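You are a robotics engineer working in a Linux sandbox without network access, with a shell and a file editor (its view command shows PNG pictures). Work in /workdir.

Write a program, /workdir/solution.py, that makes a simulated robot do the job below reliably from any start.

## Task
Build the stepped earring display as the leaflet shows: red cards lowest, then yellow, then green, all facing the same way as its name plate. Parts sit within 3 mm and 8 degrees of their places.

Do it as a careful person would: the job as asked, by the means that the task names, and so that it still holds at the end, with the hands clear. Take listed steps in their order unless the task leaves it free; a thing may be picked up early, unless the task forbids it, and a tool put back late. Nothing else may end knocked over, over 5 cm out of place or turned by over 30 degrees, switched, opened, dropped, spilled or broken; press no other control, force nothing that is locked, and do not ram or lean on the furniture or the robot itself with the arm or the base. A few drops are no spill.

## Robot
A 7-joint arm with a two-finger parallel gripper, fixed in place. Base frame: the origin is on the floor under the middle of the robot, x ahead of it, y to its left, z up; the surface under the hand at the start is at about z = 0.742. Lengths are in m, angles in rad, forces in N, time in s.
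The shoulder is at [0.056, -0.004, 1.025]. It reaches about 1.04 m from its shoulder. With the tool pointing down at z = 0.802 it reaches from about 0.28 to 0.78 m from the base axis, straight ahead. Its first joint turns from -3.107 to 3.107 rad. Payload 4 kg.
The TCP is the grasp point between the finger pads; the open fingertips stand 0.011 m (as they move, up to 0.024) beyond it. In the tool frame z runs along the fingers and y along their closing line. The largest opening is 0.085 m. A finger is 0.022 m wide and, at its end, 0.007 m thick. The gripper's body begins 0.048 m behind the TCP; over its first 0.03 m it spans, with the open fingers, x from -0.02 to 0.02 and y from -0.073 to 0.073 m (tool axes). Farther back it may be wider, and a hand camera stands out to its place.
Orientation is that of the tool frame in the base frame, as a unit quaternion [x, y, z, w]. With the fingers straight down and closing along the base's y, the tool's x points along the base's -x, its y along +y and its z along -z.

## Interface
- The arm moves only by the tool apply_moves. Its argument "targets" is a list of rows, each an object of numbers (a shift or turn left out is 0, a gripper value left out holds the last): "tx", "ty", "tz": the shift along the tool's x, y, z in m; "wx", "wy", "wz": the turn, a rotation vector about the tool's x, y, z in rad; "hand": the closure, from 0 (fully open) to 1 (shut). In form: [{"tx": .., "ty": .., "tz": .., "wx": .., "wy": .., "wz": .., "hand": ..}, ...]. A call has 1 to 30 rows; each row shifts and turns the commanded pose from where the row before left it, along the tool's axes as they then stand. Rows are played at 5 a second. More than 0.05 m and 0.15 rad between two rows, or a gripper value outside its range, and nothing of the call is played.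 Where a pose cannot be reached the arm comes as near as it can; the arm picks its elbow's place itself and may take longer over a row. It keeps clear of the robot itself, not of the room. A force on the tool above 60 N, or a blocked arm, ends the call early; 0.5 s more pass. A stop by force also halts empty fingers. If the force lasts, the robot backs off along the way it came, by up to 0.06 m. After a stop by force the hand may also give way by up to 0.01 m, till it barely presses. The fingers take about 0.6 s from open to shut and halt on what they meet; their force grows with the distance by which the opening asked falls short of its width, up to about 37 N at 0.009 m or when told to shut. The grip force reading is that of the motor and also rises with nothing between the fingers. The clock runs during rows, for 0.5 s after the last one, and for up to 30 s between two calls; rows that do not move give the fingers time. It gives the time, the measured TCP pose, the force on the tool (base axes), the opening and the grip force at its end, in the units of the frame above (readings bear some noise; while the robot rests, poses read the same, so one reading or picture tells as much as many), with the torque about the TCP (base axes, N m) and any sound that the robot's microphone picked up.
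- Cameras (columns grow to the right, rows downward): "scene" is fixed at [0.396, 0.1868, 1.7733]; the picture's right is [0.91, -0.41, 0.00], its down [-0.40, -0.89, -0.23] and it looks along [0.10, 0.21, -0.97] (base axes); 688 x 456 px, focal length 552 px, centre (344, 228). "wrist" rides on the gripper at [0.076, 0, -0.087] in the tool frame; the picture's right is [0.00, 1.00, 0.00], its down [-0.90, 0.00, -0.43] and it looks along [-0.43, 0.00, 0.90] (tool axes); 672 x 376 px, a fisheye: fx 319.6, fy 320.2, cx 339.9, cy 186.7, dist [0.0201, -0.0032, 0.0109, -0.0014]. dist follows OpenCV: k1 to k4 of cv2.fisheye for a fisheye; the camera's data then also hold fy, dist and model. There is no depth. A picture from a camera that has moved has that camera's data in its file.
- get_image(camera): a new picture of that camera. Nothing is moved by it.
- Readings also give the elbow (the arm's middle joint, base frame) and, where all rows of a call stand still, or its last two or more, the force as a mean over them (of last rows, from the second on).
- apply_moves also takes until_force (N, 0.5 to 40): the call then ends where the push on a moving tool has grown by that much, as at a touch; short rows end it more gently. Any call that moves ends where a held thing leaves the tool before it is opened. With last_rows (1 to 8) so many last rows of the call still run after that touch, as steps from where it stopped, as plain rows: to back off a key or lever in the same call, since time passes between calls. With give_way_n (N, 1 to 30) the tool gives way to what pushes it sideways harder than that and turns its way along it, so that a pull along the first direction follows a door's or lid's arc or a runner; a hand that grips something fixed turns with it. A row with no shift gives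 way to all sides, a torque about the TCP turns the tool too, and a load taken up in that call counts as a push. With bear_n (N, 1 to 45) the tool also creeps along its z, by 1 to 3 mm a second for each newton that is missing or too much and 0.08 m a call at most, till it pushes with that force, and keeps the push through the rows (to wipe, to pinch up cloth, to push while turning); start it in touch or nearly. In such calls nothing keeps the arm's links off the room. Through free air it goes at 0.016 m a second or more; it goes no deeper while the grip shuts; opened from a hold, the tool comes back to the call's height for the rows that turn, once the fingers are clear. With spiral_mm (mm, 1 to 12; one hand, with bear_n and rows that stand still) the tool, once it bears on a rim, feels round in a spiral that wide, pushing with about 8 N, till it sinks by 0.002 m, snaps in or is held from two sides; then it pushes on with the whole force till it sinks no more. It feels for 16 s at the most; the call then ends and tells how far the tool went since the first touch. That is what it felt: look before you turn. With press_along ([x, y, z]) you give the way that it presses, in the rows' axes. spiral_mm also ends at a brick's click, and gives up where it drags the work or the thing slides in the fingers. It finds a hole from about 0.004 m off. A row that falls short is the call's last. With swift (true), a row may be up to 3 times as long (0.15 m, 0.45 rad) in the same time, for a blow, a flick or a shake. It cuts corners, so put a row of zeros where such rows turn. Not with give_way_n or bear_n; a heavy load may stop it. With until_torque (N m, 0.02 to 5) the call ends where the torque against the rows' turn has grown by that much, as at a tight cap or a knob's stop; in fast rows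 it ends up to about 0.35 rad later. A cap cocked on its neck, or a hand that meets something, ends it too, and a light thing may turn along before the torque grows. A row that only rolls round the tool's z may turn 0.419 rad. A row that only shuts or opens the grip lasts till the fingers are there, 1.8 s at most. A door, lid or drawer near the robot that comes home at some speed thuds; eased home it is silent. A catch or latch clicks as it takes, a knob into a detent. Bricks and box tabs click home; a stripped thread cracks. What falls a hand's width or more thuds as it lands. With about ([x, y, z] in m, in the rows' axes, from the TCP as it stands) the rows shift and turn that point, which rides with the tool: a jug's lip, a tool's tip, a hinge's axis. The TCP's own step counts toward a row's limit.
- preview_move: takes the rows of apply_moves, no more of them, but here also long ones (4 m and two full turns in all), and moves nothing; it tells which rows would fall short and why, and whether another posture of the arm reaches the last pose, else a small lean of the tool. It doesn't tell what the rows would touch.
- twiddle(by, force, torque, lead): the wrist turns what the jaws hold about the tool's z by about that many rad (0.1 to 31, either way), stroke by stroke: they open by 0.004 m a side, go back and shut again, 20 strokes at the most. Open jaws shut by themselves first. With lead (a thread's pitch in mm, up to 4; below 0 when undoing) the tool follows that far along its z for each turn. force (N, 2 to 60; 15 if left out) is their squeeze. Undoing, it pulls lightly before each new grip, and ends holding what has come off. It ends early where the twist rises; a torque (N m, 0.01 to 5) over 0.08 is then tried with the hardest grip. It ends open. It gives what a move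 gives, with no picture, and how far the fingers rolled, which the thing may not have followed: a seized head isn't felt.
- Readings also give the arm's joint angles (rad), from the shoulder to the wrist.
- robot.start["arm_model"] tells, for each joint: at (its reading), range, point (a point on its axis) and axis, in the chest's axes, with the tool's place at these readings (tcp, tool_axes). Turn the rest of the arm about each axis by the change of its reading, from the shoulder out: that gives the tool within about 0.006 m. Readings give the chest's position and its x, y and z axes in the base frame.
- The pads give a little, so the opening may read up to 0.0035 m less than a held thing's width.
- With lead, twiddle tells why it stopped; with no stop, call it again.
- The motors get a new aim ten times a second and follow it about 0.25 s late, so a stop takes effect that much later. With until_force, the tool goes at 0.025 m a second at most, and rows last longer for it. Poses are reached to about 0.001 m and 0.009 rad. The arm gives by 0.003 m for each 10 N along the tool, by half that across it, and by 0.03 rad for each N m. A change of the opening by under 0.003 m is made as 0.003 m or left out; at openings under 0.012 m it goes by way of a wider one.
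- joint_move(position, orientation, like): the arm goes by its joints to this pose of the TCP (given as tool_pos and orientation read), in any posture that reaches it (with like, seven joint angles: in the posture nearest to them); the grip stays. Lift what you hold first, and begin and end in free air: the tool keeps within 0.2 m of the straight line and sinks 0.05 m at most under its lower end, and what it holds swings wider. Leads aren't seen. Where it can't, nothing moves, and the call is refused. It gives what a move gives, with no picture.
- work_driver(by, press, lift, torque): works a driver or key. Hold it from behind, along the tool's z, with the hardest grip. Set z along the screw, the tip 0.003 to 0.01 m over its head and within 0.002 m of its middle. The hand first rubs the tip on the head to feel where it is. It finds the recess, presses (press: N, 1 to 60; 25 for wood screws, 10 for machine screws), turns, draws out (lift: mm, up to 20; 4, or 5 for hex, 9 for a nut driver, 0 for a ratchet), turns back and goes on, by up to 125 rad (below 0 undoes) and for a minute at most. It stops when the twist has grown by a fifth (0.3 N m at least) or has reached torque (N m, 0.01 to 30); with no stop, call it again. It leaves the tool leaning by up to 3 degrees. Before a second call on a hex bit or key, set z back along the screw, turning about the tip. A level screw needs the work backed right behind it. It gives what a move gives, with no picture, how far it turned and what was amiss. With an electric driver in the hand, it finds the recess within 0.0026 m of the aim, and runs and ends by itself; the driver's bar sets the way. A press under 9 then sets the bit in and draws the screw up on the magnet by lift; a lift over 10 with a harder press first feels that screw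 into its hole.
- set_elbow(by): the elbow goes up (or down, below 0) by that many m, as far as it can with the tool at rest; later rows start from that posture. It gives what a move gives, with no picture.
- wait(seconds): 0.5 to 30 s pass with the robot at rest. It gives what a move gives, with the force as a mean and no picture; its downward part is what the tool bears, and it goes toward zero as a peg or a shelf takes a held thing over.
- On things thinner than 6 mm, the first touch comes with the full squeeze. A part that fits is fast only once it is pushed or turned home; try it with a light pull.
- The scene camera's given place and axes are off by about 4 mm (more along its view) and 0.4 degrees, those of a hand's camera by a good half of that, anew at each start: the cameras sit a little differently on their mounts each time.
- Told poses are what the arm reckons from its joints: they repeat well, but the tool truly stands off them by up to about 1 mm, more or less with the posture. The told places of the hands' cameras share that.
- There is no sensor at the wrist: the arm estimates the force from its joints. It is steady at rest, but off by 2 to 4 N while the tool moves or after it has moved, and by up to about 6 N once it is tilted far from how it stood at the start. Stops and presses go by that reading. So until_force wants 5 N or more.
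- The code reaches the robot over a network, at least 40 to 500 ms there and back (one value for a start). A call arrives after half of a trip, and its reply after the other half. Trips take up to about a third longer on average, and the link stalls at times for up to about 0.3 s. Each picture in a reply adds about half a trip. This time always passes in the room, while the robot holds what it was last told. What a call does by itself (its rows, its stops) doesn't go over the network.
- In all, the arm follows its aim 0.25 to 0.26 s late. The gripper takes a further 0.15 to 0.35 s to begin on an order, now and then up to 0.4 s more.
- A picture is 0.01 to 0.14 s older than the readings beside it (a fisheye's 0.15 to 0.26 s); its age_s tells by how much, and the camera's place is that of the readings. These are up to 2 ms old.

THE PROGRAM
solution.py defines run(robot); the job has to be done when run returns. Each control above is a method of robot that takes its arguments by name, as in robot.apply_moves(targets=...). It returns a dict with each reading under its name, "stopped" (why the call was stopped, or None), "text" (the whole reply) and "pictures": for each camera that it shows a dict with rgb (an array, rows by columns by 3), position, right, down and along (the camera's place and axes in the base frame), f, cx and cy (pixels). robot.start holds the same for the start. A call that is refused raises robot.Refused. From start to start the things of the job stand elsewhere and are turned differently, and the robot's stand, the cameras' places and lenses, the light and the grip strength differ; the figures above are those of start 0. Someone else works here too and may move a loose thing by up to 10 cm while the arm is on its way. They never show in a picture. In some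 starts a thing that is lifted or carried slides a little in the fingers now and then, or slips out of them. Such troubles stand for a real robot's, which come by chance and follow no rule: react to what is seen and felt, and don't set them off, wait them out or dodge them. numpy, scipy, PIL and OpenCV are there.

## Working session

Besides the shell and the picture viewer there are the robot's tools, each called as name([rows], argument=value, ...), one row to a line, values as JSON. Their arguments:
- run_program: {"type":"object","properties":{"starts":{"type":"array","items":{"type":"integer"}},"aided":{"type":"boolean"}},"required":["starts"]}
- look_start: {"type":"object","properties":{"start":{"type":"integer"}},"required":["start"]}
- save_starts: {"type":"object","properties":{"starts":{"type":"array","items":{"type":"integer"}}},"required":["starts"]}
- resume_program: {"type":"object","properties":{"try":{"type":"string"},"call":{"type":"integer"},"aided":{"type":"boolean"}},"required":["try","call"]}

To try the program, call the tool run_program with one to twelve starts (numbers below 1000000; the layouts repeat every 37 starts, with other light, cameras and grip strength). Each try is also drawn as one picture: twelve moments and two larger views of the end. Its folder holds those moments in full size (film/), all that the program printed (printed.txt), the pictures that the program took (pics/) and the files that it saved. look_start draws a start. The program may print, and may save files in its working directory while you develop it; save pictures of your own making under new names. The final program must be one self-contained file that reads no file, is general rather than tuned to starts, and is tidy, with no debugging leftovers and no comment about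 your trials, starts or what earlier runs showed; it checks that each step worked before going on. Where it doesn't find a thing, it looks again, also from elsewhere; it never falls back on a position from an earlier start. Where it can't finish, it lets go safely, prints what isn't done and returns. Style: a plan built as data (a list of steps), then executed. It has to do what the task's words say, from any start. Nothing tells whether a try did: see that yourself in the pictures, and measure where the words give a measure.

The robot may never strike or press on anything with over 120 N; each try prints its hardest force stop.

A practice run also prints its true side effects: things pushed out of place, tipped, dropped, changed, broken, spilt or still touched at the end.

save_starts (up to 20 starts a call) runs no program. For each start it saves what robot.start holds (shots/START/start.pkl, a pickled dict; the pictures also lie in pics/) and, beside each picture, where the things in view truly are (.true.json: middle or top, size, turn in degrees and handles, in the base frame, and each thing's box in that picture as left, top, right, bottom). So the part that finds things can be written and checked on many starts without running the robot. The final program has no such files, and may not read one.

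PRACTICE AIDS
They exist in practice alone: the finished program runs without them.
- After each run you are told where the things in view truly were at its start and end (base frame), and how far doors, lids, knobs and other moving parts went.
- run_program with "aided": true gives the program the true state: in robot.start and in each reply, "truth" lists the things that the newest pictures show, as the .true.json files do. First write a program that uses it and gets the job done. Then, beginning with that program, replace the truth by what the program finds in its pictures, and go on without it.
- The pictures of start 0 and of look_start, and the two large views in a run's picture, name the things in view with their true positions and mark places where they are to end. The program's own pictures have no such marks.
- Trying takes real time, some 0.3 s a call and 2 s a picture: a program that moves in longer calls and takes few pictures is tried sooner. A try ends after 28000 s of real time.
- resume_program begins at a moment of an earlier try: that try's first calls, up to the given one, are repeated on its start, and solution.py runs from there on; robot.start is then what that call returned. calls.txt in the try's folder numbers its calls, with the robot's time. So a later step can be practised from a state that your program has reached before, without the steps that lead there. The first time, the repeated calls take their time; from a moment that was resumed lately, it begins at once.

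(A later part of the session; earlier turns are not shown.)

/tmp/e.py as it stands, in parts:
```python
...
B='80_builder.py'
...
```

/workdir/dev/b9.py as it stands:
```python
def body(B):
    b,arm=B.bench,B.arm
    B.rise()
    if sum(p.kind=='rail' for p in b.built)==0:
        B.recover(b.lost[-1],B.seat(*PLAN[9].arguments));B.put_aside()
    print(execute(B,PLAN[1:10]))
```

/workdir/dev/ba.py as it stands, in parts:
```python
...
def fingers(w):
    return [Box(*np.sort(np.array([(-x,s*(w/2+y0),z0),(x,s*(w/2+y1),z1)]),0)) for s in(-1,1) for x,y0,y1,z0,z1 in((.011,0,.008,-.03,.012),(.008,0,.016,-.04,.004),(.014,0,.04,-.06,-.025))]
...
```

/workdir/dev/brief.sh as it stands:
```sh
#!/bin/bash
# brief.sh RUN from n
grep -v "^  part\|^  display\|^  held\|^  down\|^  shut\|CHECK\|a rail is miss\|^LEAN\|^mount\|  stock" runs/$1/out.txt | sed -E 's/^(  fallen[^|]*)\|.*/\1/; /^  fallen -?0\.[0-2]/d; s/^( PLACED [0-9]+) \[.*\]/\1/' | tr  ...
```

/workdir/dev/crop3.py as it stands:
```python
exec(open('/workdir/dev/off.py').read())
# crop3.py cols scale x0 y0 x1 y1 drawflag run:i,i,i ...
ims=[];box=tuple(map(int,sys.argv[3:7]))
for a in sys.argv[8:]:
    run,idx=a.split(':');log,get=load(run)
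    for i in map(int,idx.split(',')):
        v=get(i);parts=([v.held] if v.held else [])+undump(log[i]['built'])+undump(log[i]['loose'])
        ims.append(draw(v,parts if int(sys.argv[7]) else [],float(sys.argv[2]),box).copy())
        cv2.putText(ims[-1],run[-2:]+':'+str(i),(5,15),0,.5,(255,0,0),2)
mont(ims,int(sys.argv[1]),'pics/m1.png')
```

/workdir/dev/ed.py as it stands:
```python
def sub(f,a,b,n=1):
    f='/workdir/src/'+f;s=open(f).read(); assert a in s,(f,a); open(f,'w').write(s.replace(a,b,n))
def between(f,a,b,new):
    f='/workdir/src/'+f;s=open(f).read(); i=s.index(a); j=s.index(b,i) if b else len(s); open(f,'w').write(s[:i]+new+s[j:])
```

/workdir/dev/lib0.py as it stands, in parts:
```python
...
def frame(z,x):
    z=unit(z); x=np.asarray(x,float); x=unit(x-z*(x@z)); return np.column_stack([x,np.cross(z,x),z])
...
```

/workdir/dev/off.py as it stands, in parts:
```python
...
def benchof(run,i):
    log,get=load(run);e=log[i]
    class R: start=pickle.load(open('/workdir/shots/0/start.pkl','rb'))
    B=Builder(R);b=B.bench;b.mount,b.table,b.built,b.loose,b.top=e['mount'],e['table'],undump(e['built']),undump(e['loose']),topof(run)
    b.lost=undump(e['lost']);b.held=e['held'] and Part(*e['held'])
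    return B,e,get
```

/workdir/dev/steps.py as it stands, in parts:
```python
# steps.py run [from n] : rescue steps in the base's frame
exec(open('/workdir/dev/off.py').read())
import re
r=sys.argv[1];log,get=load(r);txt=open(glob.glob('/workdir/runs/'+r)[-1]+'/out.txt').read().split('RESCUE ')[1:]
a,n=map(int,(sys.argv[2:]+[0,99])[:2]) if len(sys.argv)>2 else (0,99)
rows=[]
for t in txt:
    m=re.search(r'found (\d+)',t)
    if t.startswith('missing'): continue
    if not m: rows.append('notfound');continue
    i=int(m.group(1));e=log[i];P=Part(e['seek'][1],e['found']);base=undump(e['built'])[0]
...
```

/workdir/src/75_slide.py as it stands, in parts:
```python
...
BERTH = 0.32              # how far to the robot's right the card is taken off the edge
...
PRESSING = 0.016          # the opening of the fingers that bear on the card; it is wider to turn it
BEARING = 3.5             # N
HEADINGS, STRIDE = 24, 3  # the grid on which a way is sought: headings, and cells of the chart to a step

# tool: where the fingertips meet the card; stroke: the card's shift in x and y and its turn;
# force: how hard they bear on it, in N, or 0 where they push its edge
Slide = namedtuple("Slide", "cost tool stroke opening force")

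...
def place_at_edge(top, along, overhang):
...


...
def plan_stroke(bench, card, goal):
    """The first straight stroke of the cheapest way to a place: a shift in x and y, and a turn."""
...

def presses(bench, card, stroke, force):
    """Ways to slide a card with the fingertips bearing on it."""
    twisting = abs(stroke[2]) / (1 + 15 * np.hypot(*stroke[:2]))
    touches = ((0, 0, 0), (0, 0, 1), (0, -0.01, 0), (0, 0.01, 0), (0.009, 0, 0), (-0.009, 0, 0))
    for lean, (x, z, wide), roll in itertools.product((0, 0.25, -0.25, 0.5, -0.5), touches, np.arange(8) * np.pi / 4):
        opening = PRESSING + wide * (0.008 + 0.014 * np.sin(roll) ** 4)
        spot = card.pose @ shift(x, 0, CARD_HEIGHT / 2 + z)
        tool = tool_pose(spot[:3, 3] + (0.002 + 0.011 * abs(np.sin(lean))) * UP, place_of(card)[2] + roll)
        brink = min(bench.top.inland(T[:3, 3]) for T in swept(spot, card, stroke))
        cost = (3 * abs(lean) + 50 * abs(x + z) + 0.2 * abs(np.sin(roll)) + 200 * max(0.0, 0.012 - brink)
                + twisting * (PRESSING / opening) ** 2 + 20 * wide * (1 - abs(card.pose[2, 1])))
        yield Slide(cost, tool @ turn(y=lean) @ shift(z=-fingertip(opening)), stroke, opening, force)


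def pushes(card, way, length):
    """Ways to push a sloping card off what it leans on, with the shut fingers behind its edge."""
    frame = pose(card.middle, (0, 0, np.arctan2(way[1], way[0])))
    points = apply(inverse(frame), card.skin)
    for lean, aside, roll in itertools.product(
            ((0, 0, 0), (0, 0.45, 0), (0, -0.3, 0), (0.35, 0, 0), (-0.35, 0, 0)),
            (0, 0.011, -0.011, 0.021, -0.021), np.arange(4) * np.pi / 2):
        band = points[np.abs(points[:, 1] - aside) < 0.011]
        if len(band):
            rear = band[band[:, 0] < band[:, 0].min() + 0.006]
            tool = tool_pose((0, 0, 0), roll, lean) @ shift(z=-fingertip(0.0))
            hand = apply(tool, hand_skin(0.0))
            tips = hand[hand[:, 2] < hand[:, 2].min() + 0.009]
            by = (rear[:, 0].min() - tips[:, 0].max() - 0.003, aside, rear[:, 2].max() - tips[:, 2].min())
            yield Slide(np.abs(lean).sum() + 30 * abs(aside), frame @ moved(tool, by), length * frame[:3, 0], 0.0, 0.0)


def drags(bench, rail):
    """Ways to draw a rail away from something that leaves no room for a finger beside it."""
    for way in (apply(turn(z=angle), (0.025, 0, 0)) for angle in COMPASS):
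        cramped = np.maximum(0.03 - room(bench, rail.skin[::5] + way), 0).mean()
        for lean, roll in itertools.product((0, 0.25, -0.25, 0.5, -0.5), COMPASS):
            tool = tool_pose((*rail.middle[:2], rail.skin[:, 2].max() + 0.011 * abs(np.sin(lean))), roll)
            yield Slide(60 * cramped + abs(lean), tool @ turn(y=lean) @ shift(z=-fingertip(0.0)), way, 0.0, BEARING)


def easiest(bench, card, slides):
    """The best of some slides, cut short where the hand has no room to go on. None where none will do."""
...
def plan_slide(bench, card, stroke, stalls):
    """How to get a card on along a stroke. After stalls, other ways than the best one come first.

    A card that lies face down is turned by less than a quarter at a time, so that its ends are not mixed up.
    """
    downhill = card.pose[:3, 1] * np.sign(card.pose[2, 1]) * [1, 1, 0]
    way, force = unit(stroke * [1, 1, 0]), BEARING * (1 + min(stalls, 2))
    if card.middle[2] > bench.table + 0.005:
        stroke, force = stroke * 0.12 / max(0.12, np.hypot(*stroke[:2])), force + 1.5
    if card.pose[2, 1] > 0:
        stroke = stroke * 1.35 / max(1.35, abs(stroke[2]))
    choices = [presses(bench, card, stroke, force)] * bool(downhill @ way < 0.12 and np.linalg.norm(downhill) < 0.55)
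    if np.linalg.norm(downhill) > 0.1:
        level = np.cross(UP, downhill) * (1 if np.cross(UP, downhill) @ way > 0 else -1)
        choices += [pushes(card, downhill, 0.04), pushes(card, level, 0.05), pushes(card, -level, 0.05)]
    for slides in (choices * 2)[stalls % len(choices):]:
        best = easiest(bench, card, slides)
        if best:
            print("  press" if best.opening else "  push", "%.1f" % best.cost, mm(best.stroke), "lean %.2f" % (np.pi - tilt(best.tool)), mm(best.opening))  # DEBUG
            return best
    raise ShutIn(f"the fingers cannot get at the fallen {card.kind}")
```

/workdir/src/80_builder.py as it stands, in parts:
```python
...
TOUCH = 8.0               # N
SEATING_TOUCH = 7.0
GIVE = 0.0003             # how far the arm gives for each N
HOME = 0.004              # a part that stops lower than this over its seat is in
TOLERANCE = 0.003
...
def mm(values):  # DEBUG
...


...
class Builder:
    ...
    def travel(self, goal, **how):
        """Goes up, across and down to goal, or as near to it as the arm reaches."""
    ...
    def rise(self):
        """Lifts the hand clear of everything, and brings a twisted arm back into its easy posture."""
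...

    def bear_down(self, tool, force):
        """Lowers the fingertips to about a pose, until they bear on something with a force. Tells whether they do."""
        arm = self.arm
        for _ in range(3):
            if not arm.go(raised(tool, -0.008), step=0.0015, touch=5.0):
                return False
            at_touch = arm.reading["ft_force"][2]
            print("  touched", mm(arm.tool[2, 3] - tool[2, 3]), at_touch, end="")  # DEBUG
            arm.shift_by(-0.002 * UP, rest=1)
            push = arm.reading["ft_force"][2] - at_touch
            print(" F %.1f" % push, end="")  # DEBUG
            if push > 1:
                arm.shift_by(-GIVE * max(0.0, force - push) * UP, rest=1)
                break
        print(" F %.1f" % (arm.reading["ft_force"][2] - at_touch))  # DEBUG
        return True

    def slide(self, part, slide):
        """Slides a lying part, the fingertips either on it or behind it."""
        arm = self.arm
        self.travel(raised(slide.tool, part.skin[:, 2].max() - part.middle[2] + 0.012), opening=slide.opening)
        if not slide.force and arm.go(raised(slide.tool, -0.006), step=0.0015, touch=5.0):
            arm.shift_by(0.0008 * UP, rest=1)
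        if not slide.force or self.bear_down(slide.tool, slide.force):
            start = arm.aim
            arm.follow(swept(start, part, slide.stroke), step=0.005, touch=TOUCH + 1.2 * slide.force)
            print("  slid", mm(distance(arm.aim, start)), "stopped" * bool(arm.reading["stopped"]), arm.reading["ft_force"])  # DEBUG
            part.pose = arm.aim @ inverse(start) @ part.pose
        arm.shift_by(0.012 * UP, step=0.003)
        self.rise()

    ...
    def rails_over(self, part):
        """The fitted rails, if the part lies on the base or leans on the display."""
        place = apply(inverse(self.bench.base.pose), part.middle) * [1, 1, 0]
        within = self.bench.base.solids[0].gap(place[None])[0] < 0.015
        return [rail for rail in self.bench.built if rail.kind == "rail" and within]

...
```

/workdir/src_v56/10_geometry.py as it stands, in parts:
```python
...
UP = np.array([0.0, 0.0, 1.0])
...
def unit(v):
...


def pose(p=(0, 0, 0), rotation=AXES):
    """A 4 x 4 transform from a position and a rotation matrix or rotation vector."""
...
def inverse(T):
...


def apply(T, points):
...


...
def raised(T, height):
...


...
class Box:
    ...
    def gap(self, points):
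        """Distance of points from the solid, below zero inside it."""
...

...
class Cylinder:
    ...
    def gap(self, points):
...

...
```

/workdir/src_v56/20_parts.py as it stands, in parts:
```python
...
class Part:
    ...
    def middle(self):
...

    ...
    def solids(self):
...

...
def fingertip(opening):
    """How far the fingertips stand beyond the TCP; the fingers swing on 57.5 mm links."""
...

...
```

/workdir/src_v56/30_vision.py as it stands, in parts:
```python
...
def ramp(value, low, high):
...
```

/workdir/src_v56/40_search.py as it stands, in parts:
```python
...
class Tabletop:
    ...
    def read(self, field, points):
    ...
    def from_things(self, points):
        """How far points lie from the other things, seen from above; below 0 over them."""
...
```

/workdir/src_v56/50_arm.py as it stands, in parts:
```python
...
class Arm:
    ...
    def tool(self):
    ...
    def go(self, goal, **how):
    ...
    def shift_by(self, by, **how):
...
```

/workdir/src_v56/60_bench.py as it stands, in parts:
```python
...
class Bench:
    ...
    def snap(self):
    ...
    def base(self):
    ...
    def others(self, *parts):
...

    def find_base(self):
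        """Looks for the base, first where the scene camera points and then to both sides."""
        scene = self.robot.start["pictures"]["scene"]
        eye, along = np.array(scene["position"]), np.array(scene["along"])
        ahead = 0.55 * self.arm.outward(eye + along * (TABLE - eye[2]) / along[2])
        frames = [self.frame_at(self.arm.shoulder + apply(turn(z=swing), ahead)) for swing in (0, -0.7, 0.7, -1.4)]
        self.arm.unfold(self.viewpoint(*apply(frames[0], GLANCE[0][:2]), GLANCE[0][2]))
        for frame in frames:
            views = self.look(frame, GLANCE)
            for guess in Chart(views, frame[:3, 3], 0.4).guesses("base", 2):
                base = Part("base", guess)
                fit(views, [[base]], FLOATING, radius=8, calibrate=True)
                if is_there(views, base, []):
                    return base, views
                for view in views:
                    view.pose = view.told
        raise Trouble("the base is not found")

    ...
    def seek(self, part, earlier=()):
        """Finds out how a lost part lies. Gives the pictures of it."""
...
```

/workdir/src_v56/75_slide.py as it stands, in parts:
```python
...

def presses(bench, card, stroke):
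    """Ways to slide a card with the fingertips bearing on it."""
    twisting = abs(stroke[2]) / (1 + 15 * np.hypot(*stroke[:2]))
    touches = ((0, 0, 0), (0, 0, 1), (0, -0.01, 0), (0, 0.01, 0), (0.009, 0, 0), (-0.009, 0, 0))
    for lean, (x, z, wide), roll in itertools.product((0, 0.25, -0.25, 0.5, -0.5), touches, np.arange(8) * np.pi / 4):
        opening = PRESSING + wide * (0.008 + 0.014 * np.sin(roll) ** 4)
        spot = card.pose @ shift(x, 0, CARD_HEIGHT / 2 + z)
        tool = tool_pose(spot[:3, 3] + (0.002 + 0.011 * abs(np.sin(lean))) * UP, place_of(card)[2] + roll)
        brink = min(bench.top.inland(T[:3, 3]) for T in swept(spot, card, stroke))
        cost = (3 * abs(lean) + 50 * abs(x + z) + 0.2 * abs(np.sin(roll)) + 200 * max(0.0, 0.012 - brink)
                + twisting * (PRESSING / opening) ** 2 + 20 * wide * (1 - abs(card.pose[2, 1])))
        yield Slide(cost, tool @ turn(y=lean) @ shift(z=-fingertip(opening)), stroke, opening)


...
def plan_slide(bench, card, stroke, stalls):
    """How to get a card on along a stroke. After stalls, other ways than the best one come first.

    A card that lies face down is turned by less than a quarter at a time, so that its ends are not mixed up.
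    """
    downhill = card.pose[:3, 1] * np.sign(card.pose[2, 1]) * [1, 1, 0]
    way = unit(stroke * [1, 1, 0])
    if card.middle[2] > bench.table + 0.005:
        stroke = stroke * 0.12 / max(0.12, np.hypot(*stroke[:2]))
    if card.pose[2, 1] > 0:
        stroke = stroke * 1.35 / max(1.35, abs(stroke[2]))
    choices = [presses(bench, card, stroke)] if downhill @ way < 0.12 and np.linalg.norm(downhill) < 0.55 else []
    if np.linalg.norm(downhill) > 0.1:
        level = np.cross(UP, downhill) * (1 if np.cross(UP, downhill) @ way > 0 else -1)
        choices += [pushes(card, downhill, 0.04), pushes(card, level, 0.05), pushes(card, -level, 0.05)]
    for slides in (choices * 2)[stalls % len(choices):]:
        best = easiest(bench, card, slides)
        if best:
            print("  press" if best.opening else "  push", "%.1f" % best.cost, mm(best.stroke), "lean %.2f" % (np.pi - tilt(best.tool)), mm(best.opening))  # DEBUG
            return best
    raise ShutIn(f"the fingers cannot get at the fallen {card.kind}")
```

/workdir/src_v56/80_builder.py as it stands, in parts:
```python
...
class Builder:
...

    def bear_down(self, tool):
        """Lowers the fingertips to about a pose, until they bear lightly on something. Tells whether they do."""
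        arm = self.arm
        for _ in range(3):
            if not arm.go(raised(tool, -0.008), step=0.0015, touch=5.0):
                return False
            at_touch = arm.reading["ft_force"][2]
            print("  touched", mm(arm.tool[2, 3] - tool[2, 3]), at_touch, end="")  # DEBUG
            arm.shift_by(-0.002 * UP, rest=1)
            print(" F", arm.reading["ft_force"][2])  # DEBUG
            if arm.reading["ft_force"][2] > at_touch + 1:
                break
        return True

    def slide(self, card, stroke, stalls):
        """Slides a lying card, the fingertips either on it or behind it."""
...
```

```bash
cd /workdir && cat > dev/b10.py <<'EOF'
def body(B):
    b,arm=B.bench,B.arm
    B.rise();card=b.lost[-1];b.seek(card)
    for op,force in((0.016,5),(0.0,10)):
        s=easiest(b,card,[x for x in presses(b,card,np.array([-.015,-.026,0]),force) if x.opening<.02]);s=s._replace(opening=op)
        B.travel(raised(s.tool,0.014),opening=s.opening);B.bear_down(s.tool,force);b.snap()
        for k in range(3):
            arm.shift_by(s.stroke/3,step=.002,rest=2);print(arm.reading['ft_force'],arm.reading['moment'],mm(arm.tool[:3,3]),arm.opening)
        b.snap();arm.shift_by(.012*UP,step=.003);B.rise();b.seek(card)
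EOF
python dev/mk.py dev/b10.py 056_start256:86 056_start256:155
```

```text
(no output)
```

resume_program(try="056_start256", call=713)

```text
start 256: the program ran to its end; ended at 2014 s after 57 calls; force stops 0; side effects: none; picture: runs/058_start256/film.png
truly, at the start (base frame, m): display base middle [0.694, 0.268, 0.75], turned -58.0 degrees; short post middle [0.605, 0.008, 0.757], turned 178.0 degrees; short post middle [0.81, 0.021, 0.757], turned 82.0 degrees; tall post middle [0.634, 0.046, 0.772], turned 116.0 degrees; tall post middle [0.898, 0.166, 0.772], turned -138.0 degrees; card rail middle [0.465, 0.169, 0.743], turned -62.0 degrees; card rail middle [0.531, 0.2, 0.743], turned -57.0 degrees; card rail middle [0.563, 0.257, 0.743], turned -61.0 degrees; red earring card middle [0.464, 0.495, 0.77], turned -59.0 degrees; red earring card middle [0.401, 0.367, 0.77], turned -59.0 degrees; red earring card middle [0.555, 0.461, 0.77], turned -59.0 degrees; yellow earring card middle [0.362, 0.432, 0.77], turned -59.0 degrees; yellow earring card middle [0.504, 0.43, 0.77], turned -59.0 degrees; yellow earring card middle [0.567, 0.557, 0.77], turned -59.0 degrees; green earring card middle [0.413, 0.463, 0.77], turned -59.0 degrees; green earring card middle [0.516, 0.526, 0.77], turned -59.0 degrees
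truly, at the end (base frame, m): display base middle [0.662, 0.246, 0.75], turned -58.0 degrees; short post middle [0.607, 0.335, 0.773], turned -136.0 degrees; short post middle [0.718, 0.157, 0.773], turned 68.0 degrees; tall post middle [0.654, 0.364, 0.788], turned 53.0 degrees; tall post middle [0.765, 0.185, 0.788], turned 101.0 degrees; card rail middle [0.783, -0.022, 0.743], turned -148.0 degrees; card rail middle [0.78, 0.067, 0.743], turned -148.0 degrees; card rail middle [0.54, 0.366, 0.743], turned 32.0 degrees; red earring card middle [0.464, 0.495, 0.77], turned -59.0 degrees; red earring card middle [0.401, 0.367, 0.77], turned -59.0 degrees; red earring card middle [0.555, 0.461, 0.77], turned -59.0 degrees; yellow earring card middle [0.362, 0.432, 0.77], turned -59.0 degrees; yellow earring card middle [0.503, 0.43, 0.77], turned -59.0 degrees; yellow earring card middle [0.567, 0.557, 0.77], turned -59.0 degrees; green earring card middle [0.413, 0.463, 0.77], turned -59.0 degrees; green earring card middle [0.516, 0.526, 0.77], turned -59.0 degrees
cpu 23 pics 19
```

```bash
cd /workdir && grep -v "  fallen" runs/058*/out.txt | cut -c1-150 | head -50; python dev/crop3.py 2 1 100 50 572 376 0 '058*:5,6,12,13'
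```

```text
  found 4 [669.1 329.5 752.3]
  touched -1.2 1.3 F 1.8 F 3.2
[1.9, 1.4, 2.6] [0.05, 0.29, 0.04] [665.3 322.5 777.6] 0.0157
[1.1, 1.2, 3.7] [0.01, 0.14, 0.0] [659.7 313.3 777.6] 0.0157
[1.4, 1.0, 4.4] [0.04, 0.34, 0.11] [654.7 304.4 777.5] 0.0157
  found 11 [668.6 328.4 752.8]
  touched -1.7 -0.5 F 1.9 F 5.0
[2.4, 2.6, 4.6] [-0.03, 0.2, 0.06] [665.8 322.5 777.2] 0.0
[3.1, 3.1, 5.8] [-0.07, 0.33, 0.03] [660.5 314.6 777.3] 0.0
[2.4, 3.2, 5.5] [-0.02, 0.12, 0.01] [655.8 306.2 777.3] 0.0
  found 18 [668.  327.8 752.6]
```

View /workdir/pics/m1.png

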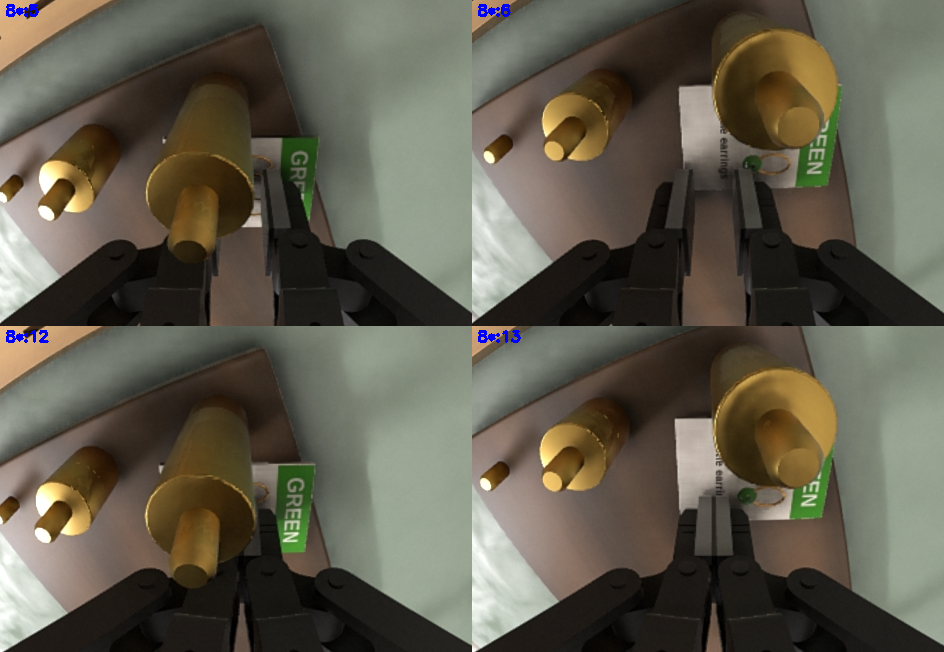

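```bash
cd /workdir && for r in runs/03[5-9]* runs/04* runs/05[0-5]*; do [ -f $r/log.pkl ] && grep -q "RESCUE.*card" $r/out.txt && python dev/steps.py $(basename $r) 2>/dev/null | awk -v r=$r '{if(p)print "    ->",substr($0,1,40);p=0} /^[0-9]+ [gyr] \[ ?-?[0-9]+ -?[0-9]+ (1[5-9]|[2-9][0-9])\] .*press/{sub(/direct.*cost/,"");sub(/[0-9]+ of.*cost/,"");printf "%s %s",substr(r,6),substr($0,1,80);p=1}'; done | head -30; sed -n 1,138p src/20_parts.py
```

```text
043_start139 144 g [290 130 17] [-0. 1. -0.]  1.61 press 0.0 [72.4 -95.7 -112.8] t True slid     -> 149 g [169 138 9] [-0.4 0.9 -0. ] direct
043_start139 268 y [222 27 17] [0. -1. -0.]   1.50 press 0.6 [-9.6 -119.6 0. ] t True slid 12    -> 273 y [166 84 10] [-0.4 -0.9 0. ]  9 of 
046_start174 276 g [-290 -219 18] [-0. 1. -0.]  2.03 press 0.5 [12. 0. 0.] t -0.8 slid 11.6     -> 281 g [-283 -211 17] [-0. 1. -0.] direct
046_start174 281 g [-283 -211 17] [-0. 1. -0.]  1.61 press 0.0 [75.4 -93.4 0. ] t -0.3 slid 1    -> 286 g [-165 -207 11] [-0.4 0.9 -0. ] dir
050_start192 155 y [-223 -108 17] [-0. -1. -0.]   1.71 press 0.1 [46.4 -110.7 -623. ] t -0.4     -> 160 y [-125 -124 13] [-0.4 -0.9 -0.1]  8
050_start214 172 g [-278 -119 16] [-0. -1. 0.]   1.94 press 0.0 [56.5 -105.8 629.8] t 0.2 sli    -> 177 g [-172 -155 16] [-0. -1. 0.]  81 of
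050_start214 177 g [-172 -155 16] [-0. -1. 0.]   0.87 press 0.1 [57.8 -105.2 646.4] t 0.6 sli    -> 182 g [-150 -160 12] [-0.2 -1. 0.2] dire
050_start214 224 y [-180 -65 17] [-0. -1. -0.]   1.19 press 0.0 [-12. -54. 0.] t -0.4 slid 55    -> 229 y [-146 -111 10] [-0.4 -0.9 0. ]  85
051_start228 255 y [28 4 63] [-0. -1. 0.]   8.45 press 1.6 [36.6 -114.3 598.4] t -1.7 slid 11    -> 260 y [147 -7 1] [-0. 1. -0.] direct 139
051_start230 119 y [-207 18 16] [-0. -1. -0.]  1.63 press 3.0 [114. 36. 0.] t -0.2 slid 119.0    -> 124 y [-179 68 10] [-0.4 -0.9 -0. ] dire
051_start235 95 g [-28 -10 64] [-0. 1. -0.]  1.21 press 1.3 [-81.5 -88.1 0. ] t -1.4 slid 120    -> 100 g [-11 -31 45] [-0. 0.4 -0.9] direct
051_start235 105 g [-10 -55 34] [-0. -1. 0.]   0.88 press 1.1 [-70.1 -97.4 -509.9] t -1.9 sli    -> 110 g [20 -105 12] [-0. -0.9 0.3]  53 of
051_start235 214 y [-319 8 17] [-0. 1. -0.]  1.80 press 0.2 [110. -47.8 0. ] t -0.3 slid 119.    -> 219 y [-263 81 12] [-0. 0.9 0.3] direct 
051_start246 107 g [-213 -17 16] [-0. -1. -0.]   4.41 press 2.8 [-66. 72. 0.] t -0.3 slid 97.    -> 112 g [-220 -19 16] [-0. -1. -0.]  3 of 
051_start246 169 g [-247 -80 16] [-0. -1. -0.]   1.98 press 0.1 [61.9 -102.8 -549.3] t -0.5 s    -> 174 g [-150 -111 12] [-0.3 -0.9 -0.1]  9
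051_start246 200 g [-218 -18 17] [0. -1. -0.]   3.70 press 3.1 [-30. 54. 0.] t -0.3 slid 61.5    -> 205 g [-272 2 17] [0. -1. -0.]  9 of 145
051_start246 205 g [-272 2 17] [0. -1. -0.]   3.13 press 2.6 [-36. 24. -785.4] t -0.6 slid 46    -> 210 g [-313 0 12] [0.3 -1. -0.2]  10 of 
051_start256 487 y [-302 -137 17] [-0. -1. -0.]  1.54 press 0.0 [-48. -42. 0.] t -0.6 slid 63    -> 492 y [-293 -191 11] [-0.4 -0.9 -0. ] di
052_start250 97 g [71 32 18] [0. 1. -0.]  1.36 press 1.2 [6. -24. 0.] t -1.8 slid 24.4     -> 102 g [71 32 19] [0. 1. -0.] direct 95.9
052_start250 102 g [71 32 19] [0. 1. -0.]  1.36 press 1.1 [6. -24. 0.] t -2.4 slid 24.4     -> 107 g [71 33 19] [0. 1. -0.] direct 93.7
052_start250 107 g [71 33 19] [0. 1. -0.]  1.36 press 1.2 [6. -24. 0.] t -1.8 slid 23.6     -> 112 g [70 33 19] [0. 1. -0.] direct 92.0
052_start250 112 g [70 33 19] [0. 1. -0.]  1.36 press 1.2 [6. -24. 0.] t -1.8 slid 23.9     -> 117 g [70 33 19] [0. 1. -0.] direct 89.0
052_start250 170 g [71 33 19] [0. 1. -0.]  1.96 press 5.7 [-6. -24. 0.] t -1.7 slid 23.7     -> 175 g [69 34 19] [0. 1. -0.] direct 87.3
052_start250 175 g [69 34 19] [0. 1. -0.]  1.96 press 4.2 [-6. -24. 0.] t -2.1 slid 24.1     -> 180 g [69 35 19] [0. 1. -0.] direct 91.2
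052_start250 180 g [69 35 19] [0. 1. -0.]  1.97 press 3.6 [-6. -24. 0.] t -1.3 slid 23.7     -> 185 g [68 35 19] [0. 1. -0.] direct 91.4
052_start250 185 g [68 35 19] [0. 1. -0.]  1.97 press 3.5 [-6. -24. 0.] t -1.5 slid 24.1     -> 190 g [68 36 19] [0. 1. -0.] direct 94.5
052_start250 203 g [68 35 19] [0. 1. -0.]  1.28 press 1.0 [0. -36. 0.] t -1.7 slid 35.4     -> 208 g [67 35 19] [0. 1. -0.] direct 96.4
052_start250 208 g [67 35 19] [0. 1. -0.]  1.28 press 0.9 [0. -36. 0.] t -1.7 slid 35.4     -> 213 g [66 36 20] [0. 1. -0.] direct 95.8
052_start250 213 g [66 36 20] [0. 1. -0.]  1.28 press 0.9 [0. -36. 0.] t -1.9 slid 35.6     -> 218 g [67 36 19] [0. 1. -0.] direct 96.0
052_start250 218 g [67 36 19] [0. 1. -0.]  1.28 press 0.9 [0. -36. 0.] t -1.8 slid 35.5     -> 223 g [66 36 20] [0. 1. -0.] direct 94.7
# ---------------------------------------------------------------- the parts
# A part's origin is the middle of its underside. Its front, if it has one, looks along -y.

BOARD = 0.016             # thickness of the base and of a rail
PIN = 0.014               # height of the pins on the base and on the posts
PIN_X = 0.105
ROW_PITCH = 0.055
RISE = 0.030              # from one row to the next
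RAIL_LENGTH = 0.240
SLOT_PITCH = 0.062
SLOT_DEPTH = 0.011
SLOT_FLOOR = BOARD - SLOT_DEPTH
POST_RADIUS = 0.0108
CARD_HEIGHT = 0.060
BAND = 0.016              # the coloured strip at the top of a card's front
COLOURS = ("red", "yellow", "green")

# marks: (edge samples, normal of the face that bears them); width: what the jaws span;
# depth: how far the part sinks from its first touch until it is home
Shape = namedtuple("Shape", "family solids marks height width depth")


def pin(x, y, z):
    return Cylinder((x, y, z), 0.0038, PIN, chamfer=0.0008)


def base_shape():
    pins = [pin(side * PIN_X, row * ROW_PITCH, BOARD) for side in (-1, 1) for row in (-1, 0, 1)]
    return Shape("base", [Box((-0.125, -0.08, 0), (0.125, 0.08, BOARD))] + pins, [], BOARD, 0.16, 0)


def post_shape(height):
    solids = [Cylinder((0, 0, 0), POST_RADIUS, height), pin(0, 0, height)]
    return Shape("post", solids, [], height, 0.022, PIN)


def rail_shape():
    below, rows = ([circle(np.array([side * PIN_X, 0, z]), 0.00445, 0.0015, dark=1) for side in (-1, 1)]
                   for z in (0, BOARD))
    for slot, side in itertools.product((-1, 0, 1), (-1, 1)):
        flank = np.array([slot * SLOT_PITCH, side * 0.00175, BOARD])
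        end = np.array([slot * SLOT_PITCH + side * 0.0228, 0, BOARD])
        rows.append(line(flank - 0.021 * AXES[0], flank + 0.021 * AXES[0], -side * AXES[1], 0.003, dark=1))
        rows.append(line(end - 0.0007 * AXES[1], end + 0.0007 * AXES[1], -side * AXES[0], 0.0004, dark=1))
    body = Box((-RAIL_LENGTH / 2, -0.013, 0), (RAIL_LENGTH / 2, 0.013, BOARD))
    return Shape("rail", [body], [(np.vstack(rows), UP), (np.vstack(below), -UP)], BOARD, 0.026, PIN)


def card_shape():
    body = Box((-0.022, -0.0012, 0), (0.022, 0.0012, CARD_HEIGHT), spacing=0.0015)
    middle = np.array([0, -0.0012, CARD_HEIGHT - BAND])
    border = line(middle - 0.02 * AXES[0], middle + 0.02 * AXES[0], UP, 0.003, dark=1)
    return Shape("card", [body], [(border, -AXES[1])], CARD_HEIGHT, 0.0024, SLOT_DEPTH)


def table_edge_shape():
    return Shape("edge", [], [(line(-0.12 * AXES[0], 0.12 * AXES[0], AXES[1], 0.004), UP)], 0, 0, 0)


SHAPES = {"base": base_shape(), "rail": rail_shape(), "table edge": table_edge_shape(),
          "short post": post_shape(RISE), "tall post": post_shape(2 * RISE),
          **{f"{colour} card": card_shape() for colour in COLOURS}}
KIT = {"rail": 3, "short post": 2, "tall post": 2, **{f"{colour} card": 3 for colour in COLOURS}}
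SLOT_WALLS = Box((-0.03, -0.013, -0.005), (0.03, 0.013, SLOT_DEPTH))


class Part:
    def __init__(self, kind, at, slotted=False):
        self.kind, self.shape, self.pose = kind, SHAPES[kind], at
        self.slotted = slotted      # a card whose foot is hidden in a slot

    @property
    def middle(self):
        return apply(self.pose, self.shape.height / 2 * UP)

    @property
    def skin(self):
        return apply(self.pose, skin(self.kind))

    @property
    def solids(self):
        return self.shape.solids + [SLOT_WALLS] * self.slotted

    def edges(self, eye):
        """The edge samples that face the eye, in the robot's frame."""
        eye = apply(inverse(self.pose), eye)
        rows = [r for solid in self.shape.solids for r in solid.edges(eye)]
        rows += [r[unit(eye - r[:, :3]) @ normal > 0.12] for r, normal in self.shape.marks]
        rows = np.vstack(rows)
        rows[:, :9] = (rows[:, :9].reshape(-1, 3) @ self.pose[:3, :3].T).reshape(-1, 9)
        rows[:, :3] += self.pose[:3, 3]
        return rows

    def hides(self, eye, points, grow):
        back = inverse(self.pose)
        eye, points = apply(back, eye), apply(back, points)
        return np.any([solid.hides(eye, points, grow) for solid in self.solids], axis=0)

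    def gap(self, points):
        points = apply(inverse(self.pose), points)
        return min(float(solid.gap(points).min()) for solid in self.solids)


@lru_cache(maxsize=None)
def skin(kind):
    """Points on a part's surface, in its own frame."""
    return np.vstack([solid.skin(0.008) for solid in SHAPES[kind].solids])


# ---------------------------------------------------------------- the hand

WIDEST = 0.085


def fingertip(opening):
    """How far the fingertips stand beyond the TCP; the fingers swing on 57.5 mm links."""
    return float(np.sqrt(0.0575 ** 2 - (opening / 2 - 0.0057) ** 2)) - 0.033


def finger_boxes(opening):
    inner, tip = opening / 2, fingertip(opening)
    layers = ((0.011, inner + 0.0075, tip - 0.039, tip),
              (0.008, inner + 0.015, tip - 0.040, tip - 0.007),
              (0.014, inner + 0.022, tip - 0.046, tip - 0.038),
              (0.018, inner + 0.034, tip - 0.058, tip - 0.044),
              (0.020, min(inner + 0.048, 0.075), tip - 0.074, tip - 0.056),
              (0.020, min(inner + 0.062, 0.075), -0.1, tip - 0.072))
    return [Box(*np.sort([(-x, side * inner, back), (x, side * outer, front)], axis=0))
            for side in (-1, 1) for x, outer, back, front in layers]


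@lru_cache(maxsize=64)
def hand_skin(opening):
    """Points on the fingers, the hand's camera and the body up to the wrist, in the tool's frame."""
    bulk = (Cylinder((0, 0, -0.34), 0.045, 0.275), Box((0.05, -0.022, -0.13), (0.1, 0.022, -0.075)))
    return np.vstack([box.skin(0.008) for box in finger_boxes(opening)] + [solid.skin(0.02) for solid in bulk])
```

```bash
cd /workdir && sed -n '/def gap/,+4p' src/10_geometry.py && python - <<'EOF'
exec(open('dev/ed.py').read())
sub('60_bench.py','''    def find_base(self):''','''    def from_base(self, points):
        """How far the nearest of some points lies from the base, seen from above."""
        return self.base.solids[0].gap(apply(inverse(self.base.pose), points) * [1, 1, 0]).min()

    def find_base(self):''')
sub('80_builder.py','''        place = apply(inverse(self.bench.base.pose), part.middle) * [1, 1, 0]
        within = self.bench.base.solids[0].gap(place[None])[0] < 0.015
''','''        within = self.bench.from_base([part.middle]) < 0.015
''')
sub('75_slide.py','''def drags(''','''def pushes_off_base(bench, card, way):
    """Pushes on each edge of a card that lies flat on the base, to which it clings more than to the fingers."""
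    def is_free(by):
        return min(part.gap(core + by) for part in bench.others()) > 0.001

    core, choices = card.middle + 0.9 * (card.skin - card.middle) + 0.005 * UP, []
    for side in (unit(sign * card.pose[:3, axis] * [1, 1, 0]) for axis in (0, 2) for sign in (1, -1)):
        length = 0.0
        while is_free((length + 0.01) * side) and bench.from_base(card.skin + (length - 0.015) * side) < 0.001:
            length += 0.005
        end = card.skin + length * side
        cost = 1.5 * (bench.from_base(end) < 0.001) + 2 * ramp(bench.top.from_things(end).min(), 0.03, -0.02) - side @ way
        slides = [slide for slide in pushes(card, side, length)
                  if length > 0.02 and bench.from_base(apply(slide.tool, [(0, 0, fingertip(0.0))])) < 0.001]
        choices.append((cost, slides))
    return [slides for _, slides in sorted(choices, key=lambda choice: choice[0])]


def drags(''')
sub('75_slide.py','''    way, force = unit(stroke * [1, 1, 0]), BEARING * (1 + min(stalls, 2))
    if card.middle[2] > bench.table + 0.005:
        stroke, force = stroke * 0.12 / max(0.12, np.hypot(*stroke[:2])), force + 1.5
''','''    way = unit(stroke * [1, 1, 0])
    if card.middle[2] > bench.table + 0.005:
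        stroke = stroke * 0.12 / max(0.12, np.hypot(*stroke[:2]))
''')
sub('75_slide.py','''pushes(card, -level, 0.05)]
''','''pushes(card, -level, 0.05)]
    elif bench.base.gap([card.middle]) < 0.005:
        choices = pushes_off_base(bench, card, way)
''')
# the force is the same for all presses
sub('75_slide.py','''presses(bench, card, stroke, force)''','''presses(bench, card, stroke)''',2)
sub('75_slide.py','''# force: how hard they bear on it, in N, or 0 where they push its edge
Slide = namedtuple("Slide", "cost tool stroke opening force")''','''# pressed: whether they bear on it or push its edge
Slide = namedtuple("Slide", "cost tool stroke opening pressed")''')
sub('75_slide.py','stroke, opening, force)','stroke, opening, True)')
sub('75_slide.py','length * frame[:3, 0], 0.0, 0.0)','length * frame[:3, 0], 0.0, False)')
sub('75_slide.py','way, 0.0, BEARING)','way, 0.0, True)')
sub('75_slide.py','BEARING = 3.5             # N\n','')
between('80_builder.py','    def bear_down(','    def slide','''    def bear_down(self, tool):
        """Lowers the fingertips to about a pose, until they bear lightly on something. Tells whether they do."""
        arm = self.arm
        for _ in range(3):
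            if not arm.go(raised(tool, -0.008), step=0.0015, touch=5.0):
                return False
            at_touch = arm.reading["ft_force"][2]
            print("  touched", mm(arm.tool[2, 3] - tool[2, 3]), at_touch, end="")  # DEBUG
            arm.shift_by(-0.002 * UP, rest=1)
            print(" F", arm.reading["ft_force"][2])  # DEBUG
            if arm.reading["ft_force"][2] > at_touch + 1:
                break
        return True

''')
sub('80_builder.py','if not slide.force and','if not slide.pressed and')
sub('80_builder.py','if not slide.force or self.bear_down(slide.tool, slide.force)','if not slide.pressed or self.bear_down(slide.tool)')
sub('80_builder.py','touch=TOUCH + 1.2 * slide.force','touch=12.0 if slide.pressed else TOUCH')
sub('80_builder.py','GIVE = 0.0003             # how far the arm gives for each N\n','')
EOF
python - <<'EOF'
exec(open('/workdir/dev/off.py').read())
for r,i in(('056*',86),('056*',131),('052*',97),('052*',170),('052*',203)):
    B,e,get=benchof(r,i);b=B.bench;card=Part(e['seek'][1],e['found']);R=b.base.pose[:3,:3]
    st=plan_stroke(b,card,place_at_edge(b.top,BERTH,-.025));print(r,i,sum(p.kind=='rail' for p in b.built),mm(st*[1,1,0]@R))
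    for c in pushes_off_base(b,card,unit(st*[1,1,0])):
        s=easiest(b,card,c);print('   ',len(c),c and mm(c[0].stroke@R),s and (round(s.cost,1),mm(s.stroke@R)))
EOF
```

```text
    def gap(self, points):
        """Distance of points from the solid, below zero inside it."""
        d = np.maximum(self.low - points, points - self.high)
        return np.linalg.norm(np.maximum(d, 0), axis=1) + np.minimum(d.max(1), 0)

    def gap(self, points):
        q = points - self.foot
        d = np.column_stack([np.hypot(q[:, 0], q[:, 1]) - self.radius,
                             np.maximum(-q[:, 2], q[:, 2] - self.height)])
        return np.linalg.norm(np.maximum(d, 0), axis=1) + np.minimum(d.max(1), 0)
  route 36 of 73 cost 1.83 [-120.  -210.  -261.8]
056* 86 0 [ 116.3 -212.1   -0.1]
    100 [31.5 84.3  0. ] (np.float64(2.6), array([31.5, 84.3,  0. ]))
    82 [131.1 -49.   -0. ] None
    0 [] None
    0 [] None
  route 31 of 71 cost 1.67 [-108.  -180.  -261.8]
056* 131 0 [  97.  -186.2   -0.1]
    100 [29.1 95.7  0. ] (np.float64(2.2), array([29.1, 95.7,  0. ]))
    48 [-18.9 -62.2  -0. ] (np.float64(1.8), array([-18.9, -62.2,  -0. ]))
    100 [124.4 -37.8  -0. ] (np.float64(3.5), array([124.4, -37.8,  -0. ]))
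    0 [] None
  route 3 of 74 cost 1.32 [  6. -18.   0.]
052* 97 1 [-17.4   7.5  -0. ]
    98 [-229.5   85.7   -0. ] None
    0 [] None
    98 [-14.  -37.5   0. ] (np.float64(1.7), array([-14. , -37.5,   0. ]))
    0 [] None
  route 4 of 73 cost 1.82 [ -6. -24.   0.]
052* 170 2 [-13.9  20.5  -0. ]
    98 [-235.4   84.3   -0.1] None
    0 [] None
    98 [-13.5 -37.7   0. ] (np.float64(1.9), array([-13.5, -37.7,   0. ]))
    0 [] None
  route 3 of 73 cost 1.25 [  0. -18.   0.]
052* 203 1 [-13.4  12.   -0. ]
    100 [-219.8   83.    -0.1] None
    0 [] None
    98 [-15.9 -42.1   0.1] (np.float64(1.4), array([-15.9, -42.1,   0.1]))
    0 [] None
```

```bash
cd /workdir && python dev/mk.py dev/b9.py 056_start256:86 056_start256:155
```

```text
(no output)
```

resume_program(try="056_start256", call=713)

```text
start 256: the program ran to its end; ended at 3129 s after 460 calls; force stops 0; side effects: none; picture: runs/059_start256/film.png
truly, at the start (base frame, m): display base middle [0.694, 0.268, 0.75], turned -58.0 degrees; short post middle [0.605, 0.008, 0.757], turned 178.0 degrees; short post middle [0.81, 0.021, 0.757], turned 82.0 degrees; tall post middle [0.634, 0.046, 0.772], turned 116.0 degrees; tall post middle [0.898, 0.166, 0.772], turned -138.0 degrees; card rail middle [0.465, 0.169, 0.743], turned -62.0 degrees; card rail middle [0.531, 0.2, 0.743], turned -57.0 degrees; card rail middle [0.563, 0.257, 0.743], turned -61.0 degrees; red earring card middle [0.464, 0.495, 0.77], turned -59.0 degrees; red earring card middle [0.401, 0.367, 0.77], turned -59.0 degrees; red earring card middle [0.555, 0.461, 0.77], turned -59.0 degrees; yellow earring card middle [0.362, 0.432, 0.77], turned -59.0 degrees; yellow earring card middle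 [0.504, 0.43, 0.77], turned -59.0 degrees; yellow earring card middle [0.567, 0.557, 0.77], turned -59.0 degrees; green earring card middle [0.413, 0.463, 0.77], turned -59.0 degrees; green earring card middle [0.516, 0.526, 0.77], turned -59.0 degrees
truly, at the end (base frame, m): display base middle [0.647, 0.236, 0.75], turned -58.0 degrees; short post middle [0.592, 0.325, 0.773], turned -135.0 degrees; short post middle [0.704, 0.147, 0.773], turned 69.0 degrees; tall post middle [0.638, 0.354, 0.788], turned 54.0 degrees; tall post middle [0.75, 0.176, 0.788], turned 101.0 degrees; card rail middle [0.694, 0.265, 0.819], turned 122.0 degrees; card rail middle [0.647, 0.235, 0.789], turned 122.0 degrees; card rail middle [0.601, 0.206, 0.759], turned 122.0 degrees; red earring card middle [0.464, 0.495, 0.77], turned -59.0 degrees; red earring card middle [0.401, 0.367, 0.77], turned -59.0 degrees; red earring card middle [0.555, 0.461, 0.77], turned -59.0 degrees; yellow earring card middle [0.362, 0.432, 0.77], turned -59.0 degrees; yellow earring card middle [0.503, 0.43, 0.77], turned -59.0 degrees; yellow earring card middle [0.567, 0.557, 0.77], turned -59.0 degrees; green earring card middle [0.661, 0.318, 0.846], turned -58.0 degrees; green earring card middle [0.516, 0.526, 0.77], turned -59.0 degrees
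cpu 167 pics 138
```

resume_program(try="056_start256", call=950)

```text
start 256: the program ran to its end; ended at 3418 s after 320 calls; force stops 0; side effects: none; picture: runs/060_start256/film.png
truly, at the start (base frame, m): display base middle [0.694, 0.268, 0.75], turned -58.0 degrees; short post middle [0.605, 0.008, 0.757], turned 178.0 degrees; short post middle [0.81, 0.021, 0.757], turned 82.0 degrees; tall post middle [0.634, 0.046, 0.772], turned 116.0 degrees; tall post middle [0.898, 0.166, 0.772], turned -138.0 degrees; card rail middle [0.465, 0.169, 0.743], turned -62.0 degrees; card rail middle [0.531, 0.2, 0.743], turned -57.0 degrees; card rail middle [0.563, 0.257, 0.743], turned -61.0 degrees; red earring card middle [0.464, 0.495, 0.77], turned -59.0 degrees; red earring card middle [0.401, 0.367, 0.77], turned -59.0 degrees; red earring card middle [0.555, 0.461, 0.77], turned -59.0 degrees; yellow earring card middle [0.362, 0.432, 0.77], turned -59.0 degrees; yellow earring card middle [0.504, 0.43, 0.77], turned -59.0 degrees; yellow earring card middle [0.567, 0.557, 0.77], turned -59.0 degrees; green earring card middle [0.413, 0.463, 0.77], turned -59.0 degrees; green earring card middle [0.516, 0.526, 0.77], turned -59.0 degrees
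truly, at the end (base frame, m): display base middle [0.662, 0.246, 0.75], turned -58.0 degrees; short post middle [0.607, 0.335, 0.773], turned -136.0 degrees; short post middle [0.718, 0.157, 0.773], turned 68.0 degrees; tall post middle [0.654, 0.364, 0.788], turned 53.0 degrees; tall post middle [0.765, 0.185, 0.788], turned 101.0 degrees; card rail middle [0.782, -0.022, 0.743], turned -148.0 degrees; card rail middle [0.78, 0.066, 0.743], turned -149.0 degrees; card rail middle [0.539, 0.367, 0.743], turned -148.0 degrees; red earring card middle [0.464, 0.495, 0.77], turned -59.0 degrees; red earring card middle [0.401, 0.367, 0.77], turned -59.0 degrees; red earring card middle [0.555, 0.461, 0.77], turned -59.0 degrees; yellow earring card middle [0.362, 0.432, 0.77], turned -59.0 degrees; yellow earring card middle [0.501, 0.429, 0.77], turned -59.0 degrees; yellow earring card middle [0.567, 0.557, 0.77], turned -59.0 degrees; green earring card middle [0.413, 0.463, 0.77], turned -59.0 degrees; green earring card middle [0.516, 0.526, 0.77], turned -59.0 degrees
cpu 177 pics 105
```

```bash
cd /workdir && python dev/steps.py 059*; grep "Noticed\|Error\|^\[" runs/059*/out.txt | cut -c1-200; tail -3 runs/059*/out.txt | cut -c1-200; dev/brief.sh '060_start256' 1 12
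```

```text
4 g [-67 49 18] [-0. -1. 0.]  36 of 73 cost 1.83 push 2.5 [88.4 17.1 0. ] slid 1.9 stopped [-0.5, -1.4, 2.8]
9 g [-67 51 18] [-0. -1. -0.]  36 of 73 cost 1.83 push 2.1 [83.2 17.3 0. ] slid 2.8 stopped [2.4, -1.4, 1.4]
14 g [-66 54 18] [-0. -1. -0.]  35 of 73 cost 1.83 push 2.0 [82.6 20. 0. ] slid 3.5 stopped [1.6, -0.1, 1.7]
19 g [-65 58 18] [-0. -1. -0.]  36 of 73 cost 1.85 push 1.8 [77.7 19.1 0. ] slid 79.8 [-0.8, -0.7, 3.2]
24 g [-61 88 14] [0. -0.9 -0.4]  37 of 76 cost 2.09 press 2.5 [-67.2 -99.4 0. ] t -1.4 slid 120.3 [0.9, 0.2, -0.5]
29 g [-60 94 12] [-0. -0.9 -0.3]  35 of 77 cost 2.13 push 0.6 [34.7 19.9 0. ] slid 40.0 [0.8, 0.1, -0.9]
34 g [-61 96 12] [0. -0.9 -0.3]  36 of 77 cost 2.16 push 3.1 [26.1 -42.7 0. ] slid 38.1 stopped [0.0, 0.0, -1.0]
39 g [-30 95 12] [0.1 -1. -0.3]  37 of 72 cost 2.06 press 3.7 [-72. -96. -116.4] t 1.3 slid 119.7 [0.9, -0.2, -0.8]
44 g [-30 93 12] [0. -0.9 -0.3]  34 of 71 cost 2.03 push 0.6 [35.8 17.9 0. ] slid 39.9 [0.9, 1.0, -0.1]
49 g [-31 106 10] [0. -1. -0.3]  37 of 74 cost 2.17 press 2.4 [-10.3 -13.7 0. ] t 2.2 slid 15.4 [4.9, 4.5, 4.2]
54 g [-31 104 10] [0. -1. -0.3]  36 of 73 cost 2.10 push 1.6 [33.9 21.3 0. ] slid 2.9 stopped [0.8, 0.8, 0.7]
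59 g [-31 107 9] [0. -1. -0.2]  37 of 74 cost 2.17 push 1.2 [27.5 -41.8 0. ] slid 50.1 [0.6, -0.2, -1.8]
64 g [-5 98 1] [0. 1. -0.] direct 102.4 side inf 4 of 73 cost 4.57 press 1.2 [24. 0. 0.] t -0.3 slid 23.7 [-0.5, 0.2, 2.9]
69 g [7 132 1] [-0. -1. -0.]  22 of 80 cost 2.84 press 0.8 [20.2 -49.5 0. ] t -0.2 slid 53.2 [0.3, 0.7, 2.6]
74 g [58 124 1] [-0. -1. -0.]  15 of 73 cost 2.42 press 2.7 [36. -90. 0.] t -0.4 slid 96.2 [0.3, 2.7, 4.0]
79 g [150 107 1] [0. -1. -0.]  15 of 58 cost 1.10 press 3.5 [-75. -60. 0.] t -0.6 slid 96.0 [0.4, 1.0, 1.3]
84 g [163 14 1] [0. -1. -0.]  25 of 46 cost 0.57 press 0.2 [-138. -90. 523.6] t -0.2 slid 164.8 [0.6, 1.8, 1.4]
89 g [162 -140 1] [-0. -1. -0.]  23 of 23 cost 0.16 press 0.4 [-12. -78. 2618.] t -0.8 slid 80.4 [-1.3, 1.7, 3.5]
94 g [225 -195 0] [-0. -1. 0.] direct 43.8 side inf press 0.7 [-36.7 -22.2 403. ] t 0.2 slid 42.0 [0.6, 1.2, 3.2]
99 g [224 -236 1] [-0. -1. 0.] direct 0.5 side inf shut 2.4 2.4
[]
  down [-0.8  0.3  0.2  4.7  0.2  3. ] [0.4, 0.5, -0.9] [-0.04, -0.06, 0.11]
 PLACED 137 [-0.1  0.5  0.4 -5.  -0.  -2.7] 0.85 0.82
[]
 1 
 2 
 3 
 4 
 5 
 6 
 7 
 8 rail [0. 0.06 0.08] 2534.3 take cost 0.2 pitch 7 lean 0.0 0.0;
 9 Noticed: the rail is not where it was. audit 0.62 0.66 0.46 0.54 0.87 0.85; PLACED 8 0.13 0.10; take cost 4.7 pitch 21 lean 0.0 0.0; drag 0.8 [ 0. 25. 0.]; touched -0.3 0.1 F 2.0; slid 23.9 [1.4, -1.8, 1.8];
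 10 Noticed: the fingers have met something beside the rail. audit 0.55 0.65 0.34 0.45 0.86 0.84; PLACED 18 0.16 0.12; take cost 3.6 pitch 21 lean 0.0 0.0; PLACED 25 0.92 0.90;
 11 green card [-0.06 0.06 0.08] 2728.6
 12 RESCUE green card 2733.1 fallen 0.75 z18 [-0.02 -1. -0.03]; found 30 [663.8 314.4 751.7]; direct inf side inf; route 9 of 125 cost 13.06 [54. 54. 0.];
```

```bash
cd /workdir && python dev/steps.py '060*' | cut -c1-130; grep "Noticed\|Error\|^\[" runs/060*/out.txt | cut -c1-200
```

```text
30 g [-58 37 17] [-0. -1. -0.]  9 of 125 cost 13.06 t 1.0 shut 25.9 26.0
38 r [291 -38 8] [-0. -0. 1.]
43 g [-58 36 17] [-0. -1. -0.]  t 0.8 shut 25.9 26.0
51 r [215 6 8] [0. 0. 1.]
56 g [-58 36 18] [-0. -1. -0.]  t 0.4 shut 25.9 26.0
64 r [-166 -41 8] [-0. -0. 1.]
69 g [-58 36 19] [-0. -1. -0.]  29 of 70 cost 1.63 push 1.7 [96.9 24.6 0. ] slid 3.4 stopped [0.9, 0.1, 0.9]
74 g [-58 36 18] [-0. -1. 0.]  29 of 70 cost 1.63 push 1.6 [-58.2 -14.8 -0. ] slid 23.9 stopped [-2.6, -1.1, 3.8]
79 g [-65 13 18] [-0. -1. 0.]  26 of 69 cost 1.46 push 1.8 [121.4 29.7 0. ] slid 50.5 stopped [1.9, -0.2, 0.7]
84 g [-62 28 18] [-0. -1. -0.]  28 of 70 cost 1.59 push 1.7 [-51.8 -18.4 -0. ] slid 2.3 stopped [-1.1, -1.0, 2.5]
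89 g [-63 24 18] [-0. -1. 0.]  28 of 70 cost 1.57 push 1.4 [86.4 30.6 0. ] slid 2.2 stopped [1.7, -0.8, 1.7]
94 g [-63 24 19] [-0. -1. 0.]  28 of 70 cost 1.57 push 3.7 [43.3 -122.6 0. ] slid 12.4 stopped [1.7, -1.8, 1.0]
99 g [-59 23 19] [-0. -1. 0.]  27 of 69 cost 1.51 push 1.4 [-150.4 -54.6 -0. ] slid 9.5 stopped [0.6, -0.4, 0.8]
104 g [-59 22 18] [-0. -1. 0.]  the fallen green card can
Noticed: the rail is not where it was.
Noticed: the fingers have met something beside the rail.
Noticed: the fallen green card cannot be picked up.
Noticed: an earlier part is missing.
['fit the left green card (an earlier part is missing)']
```

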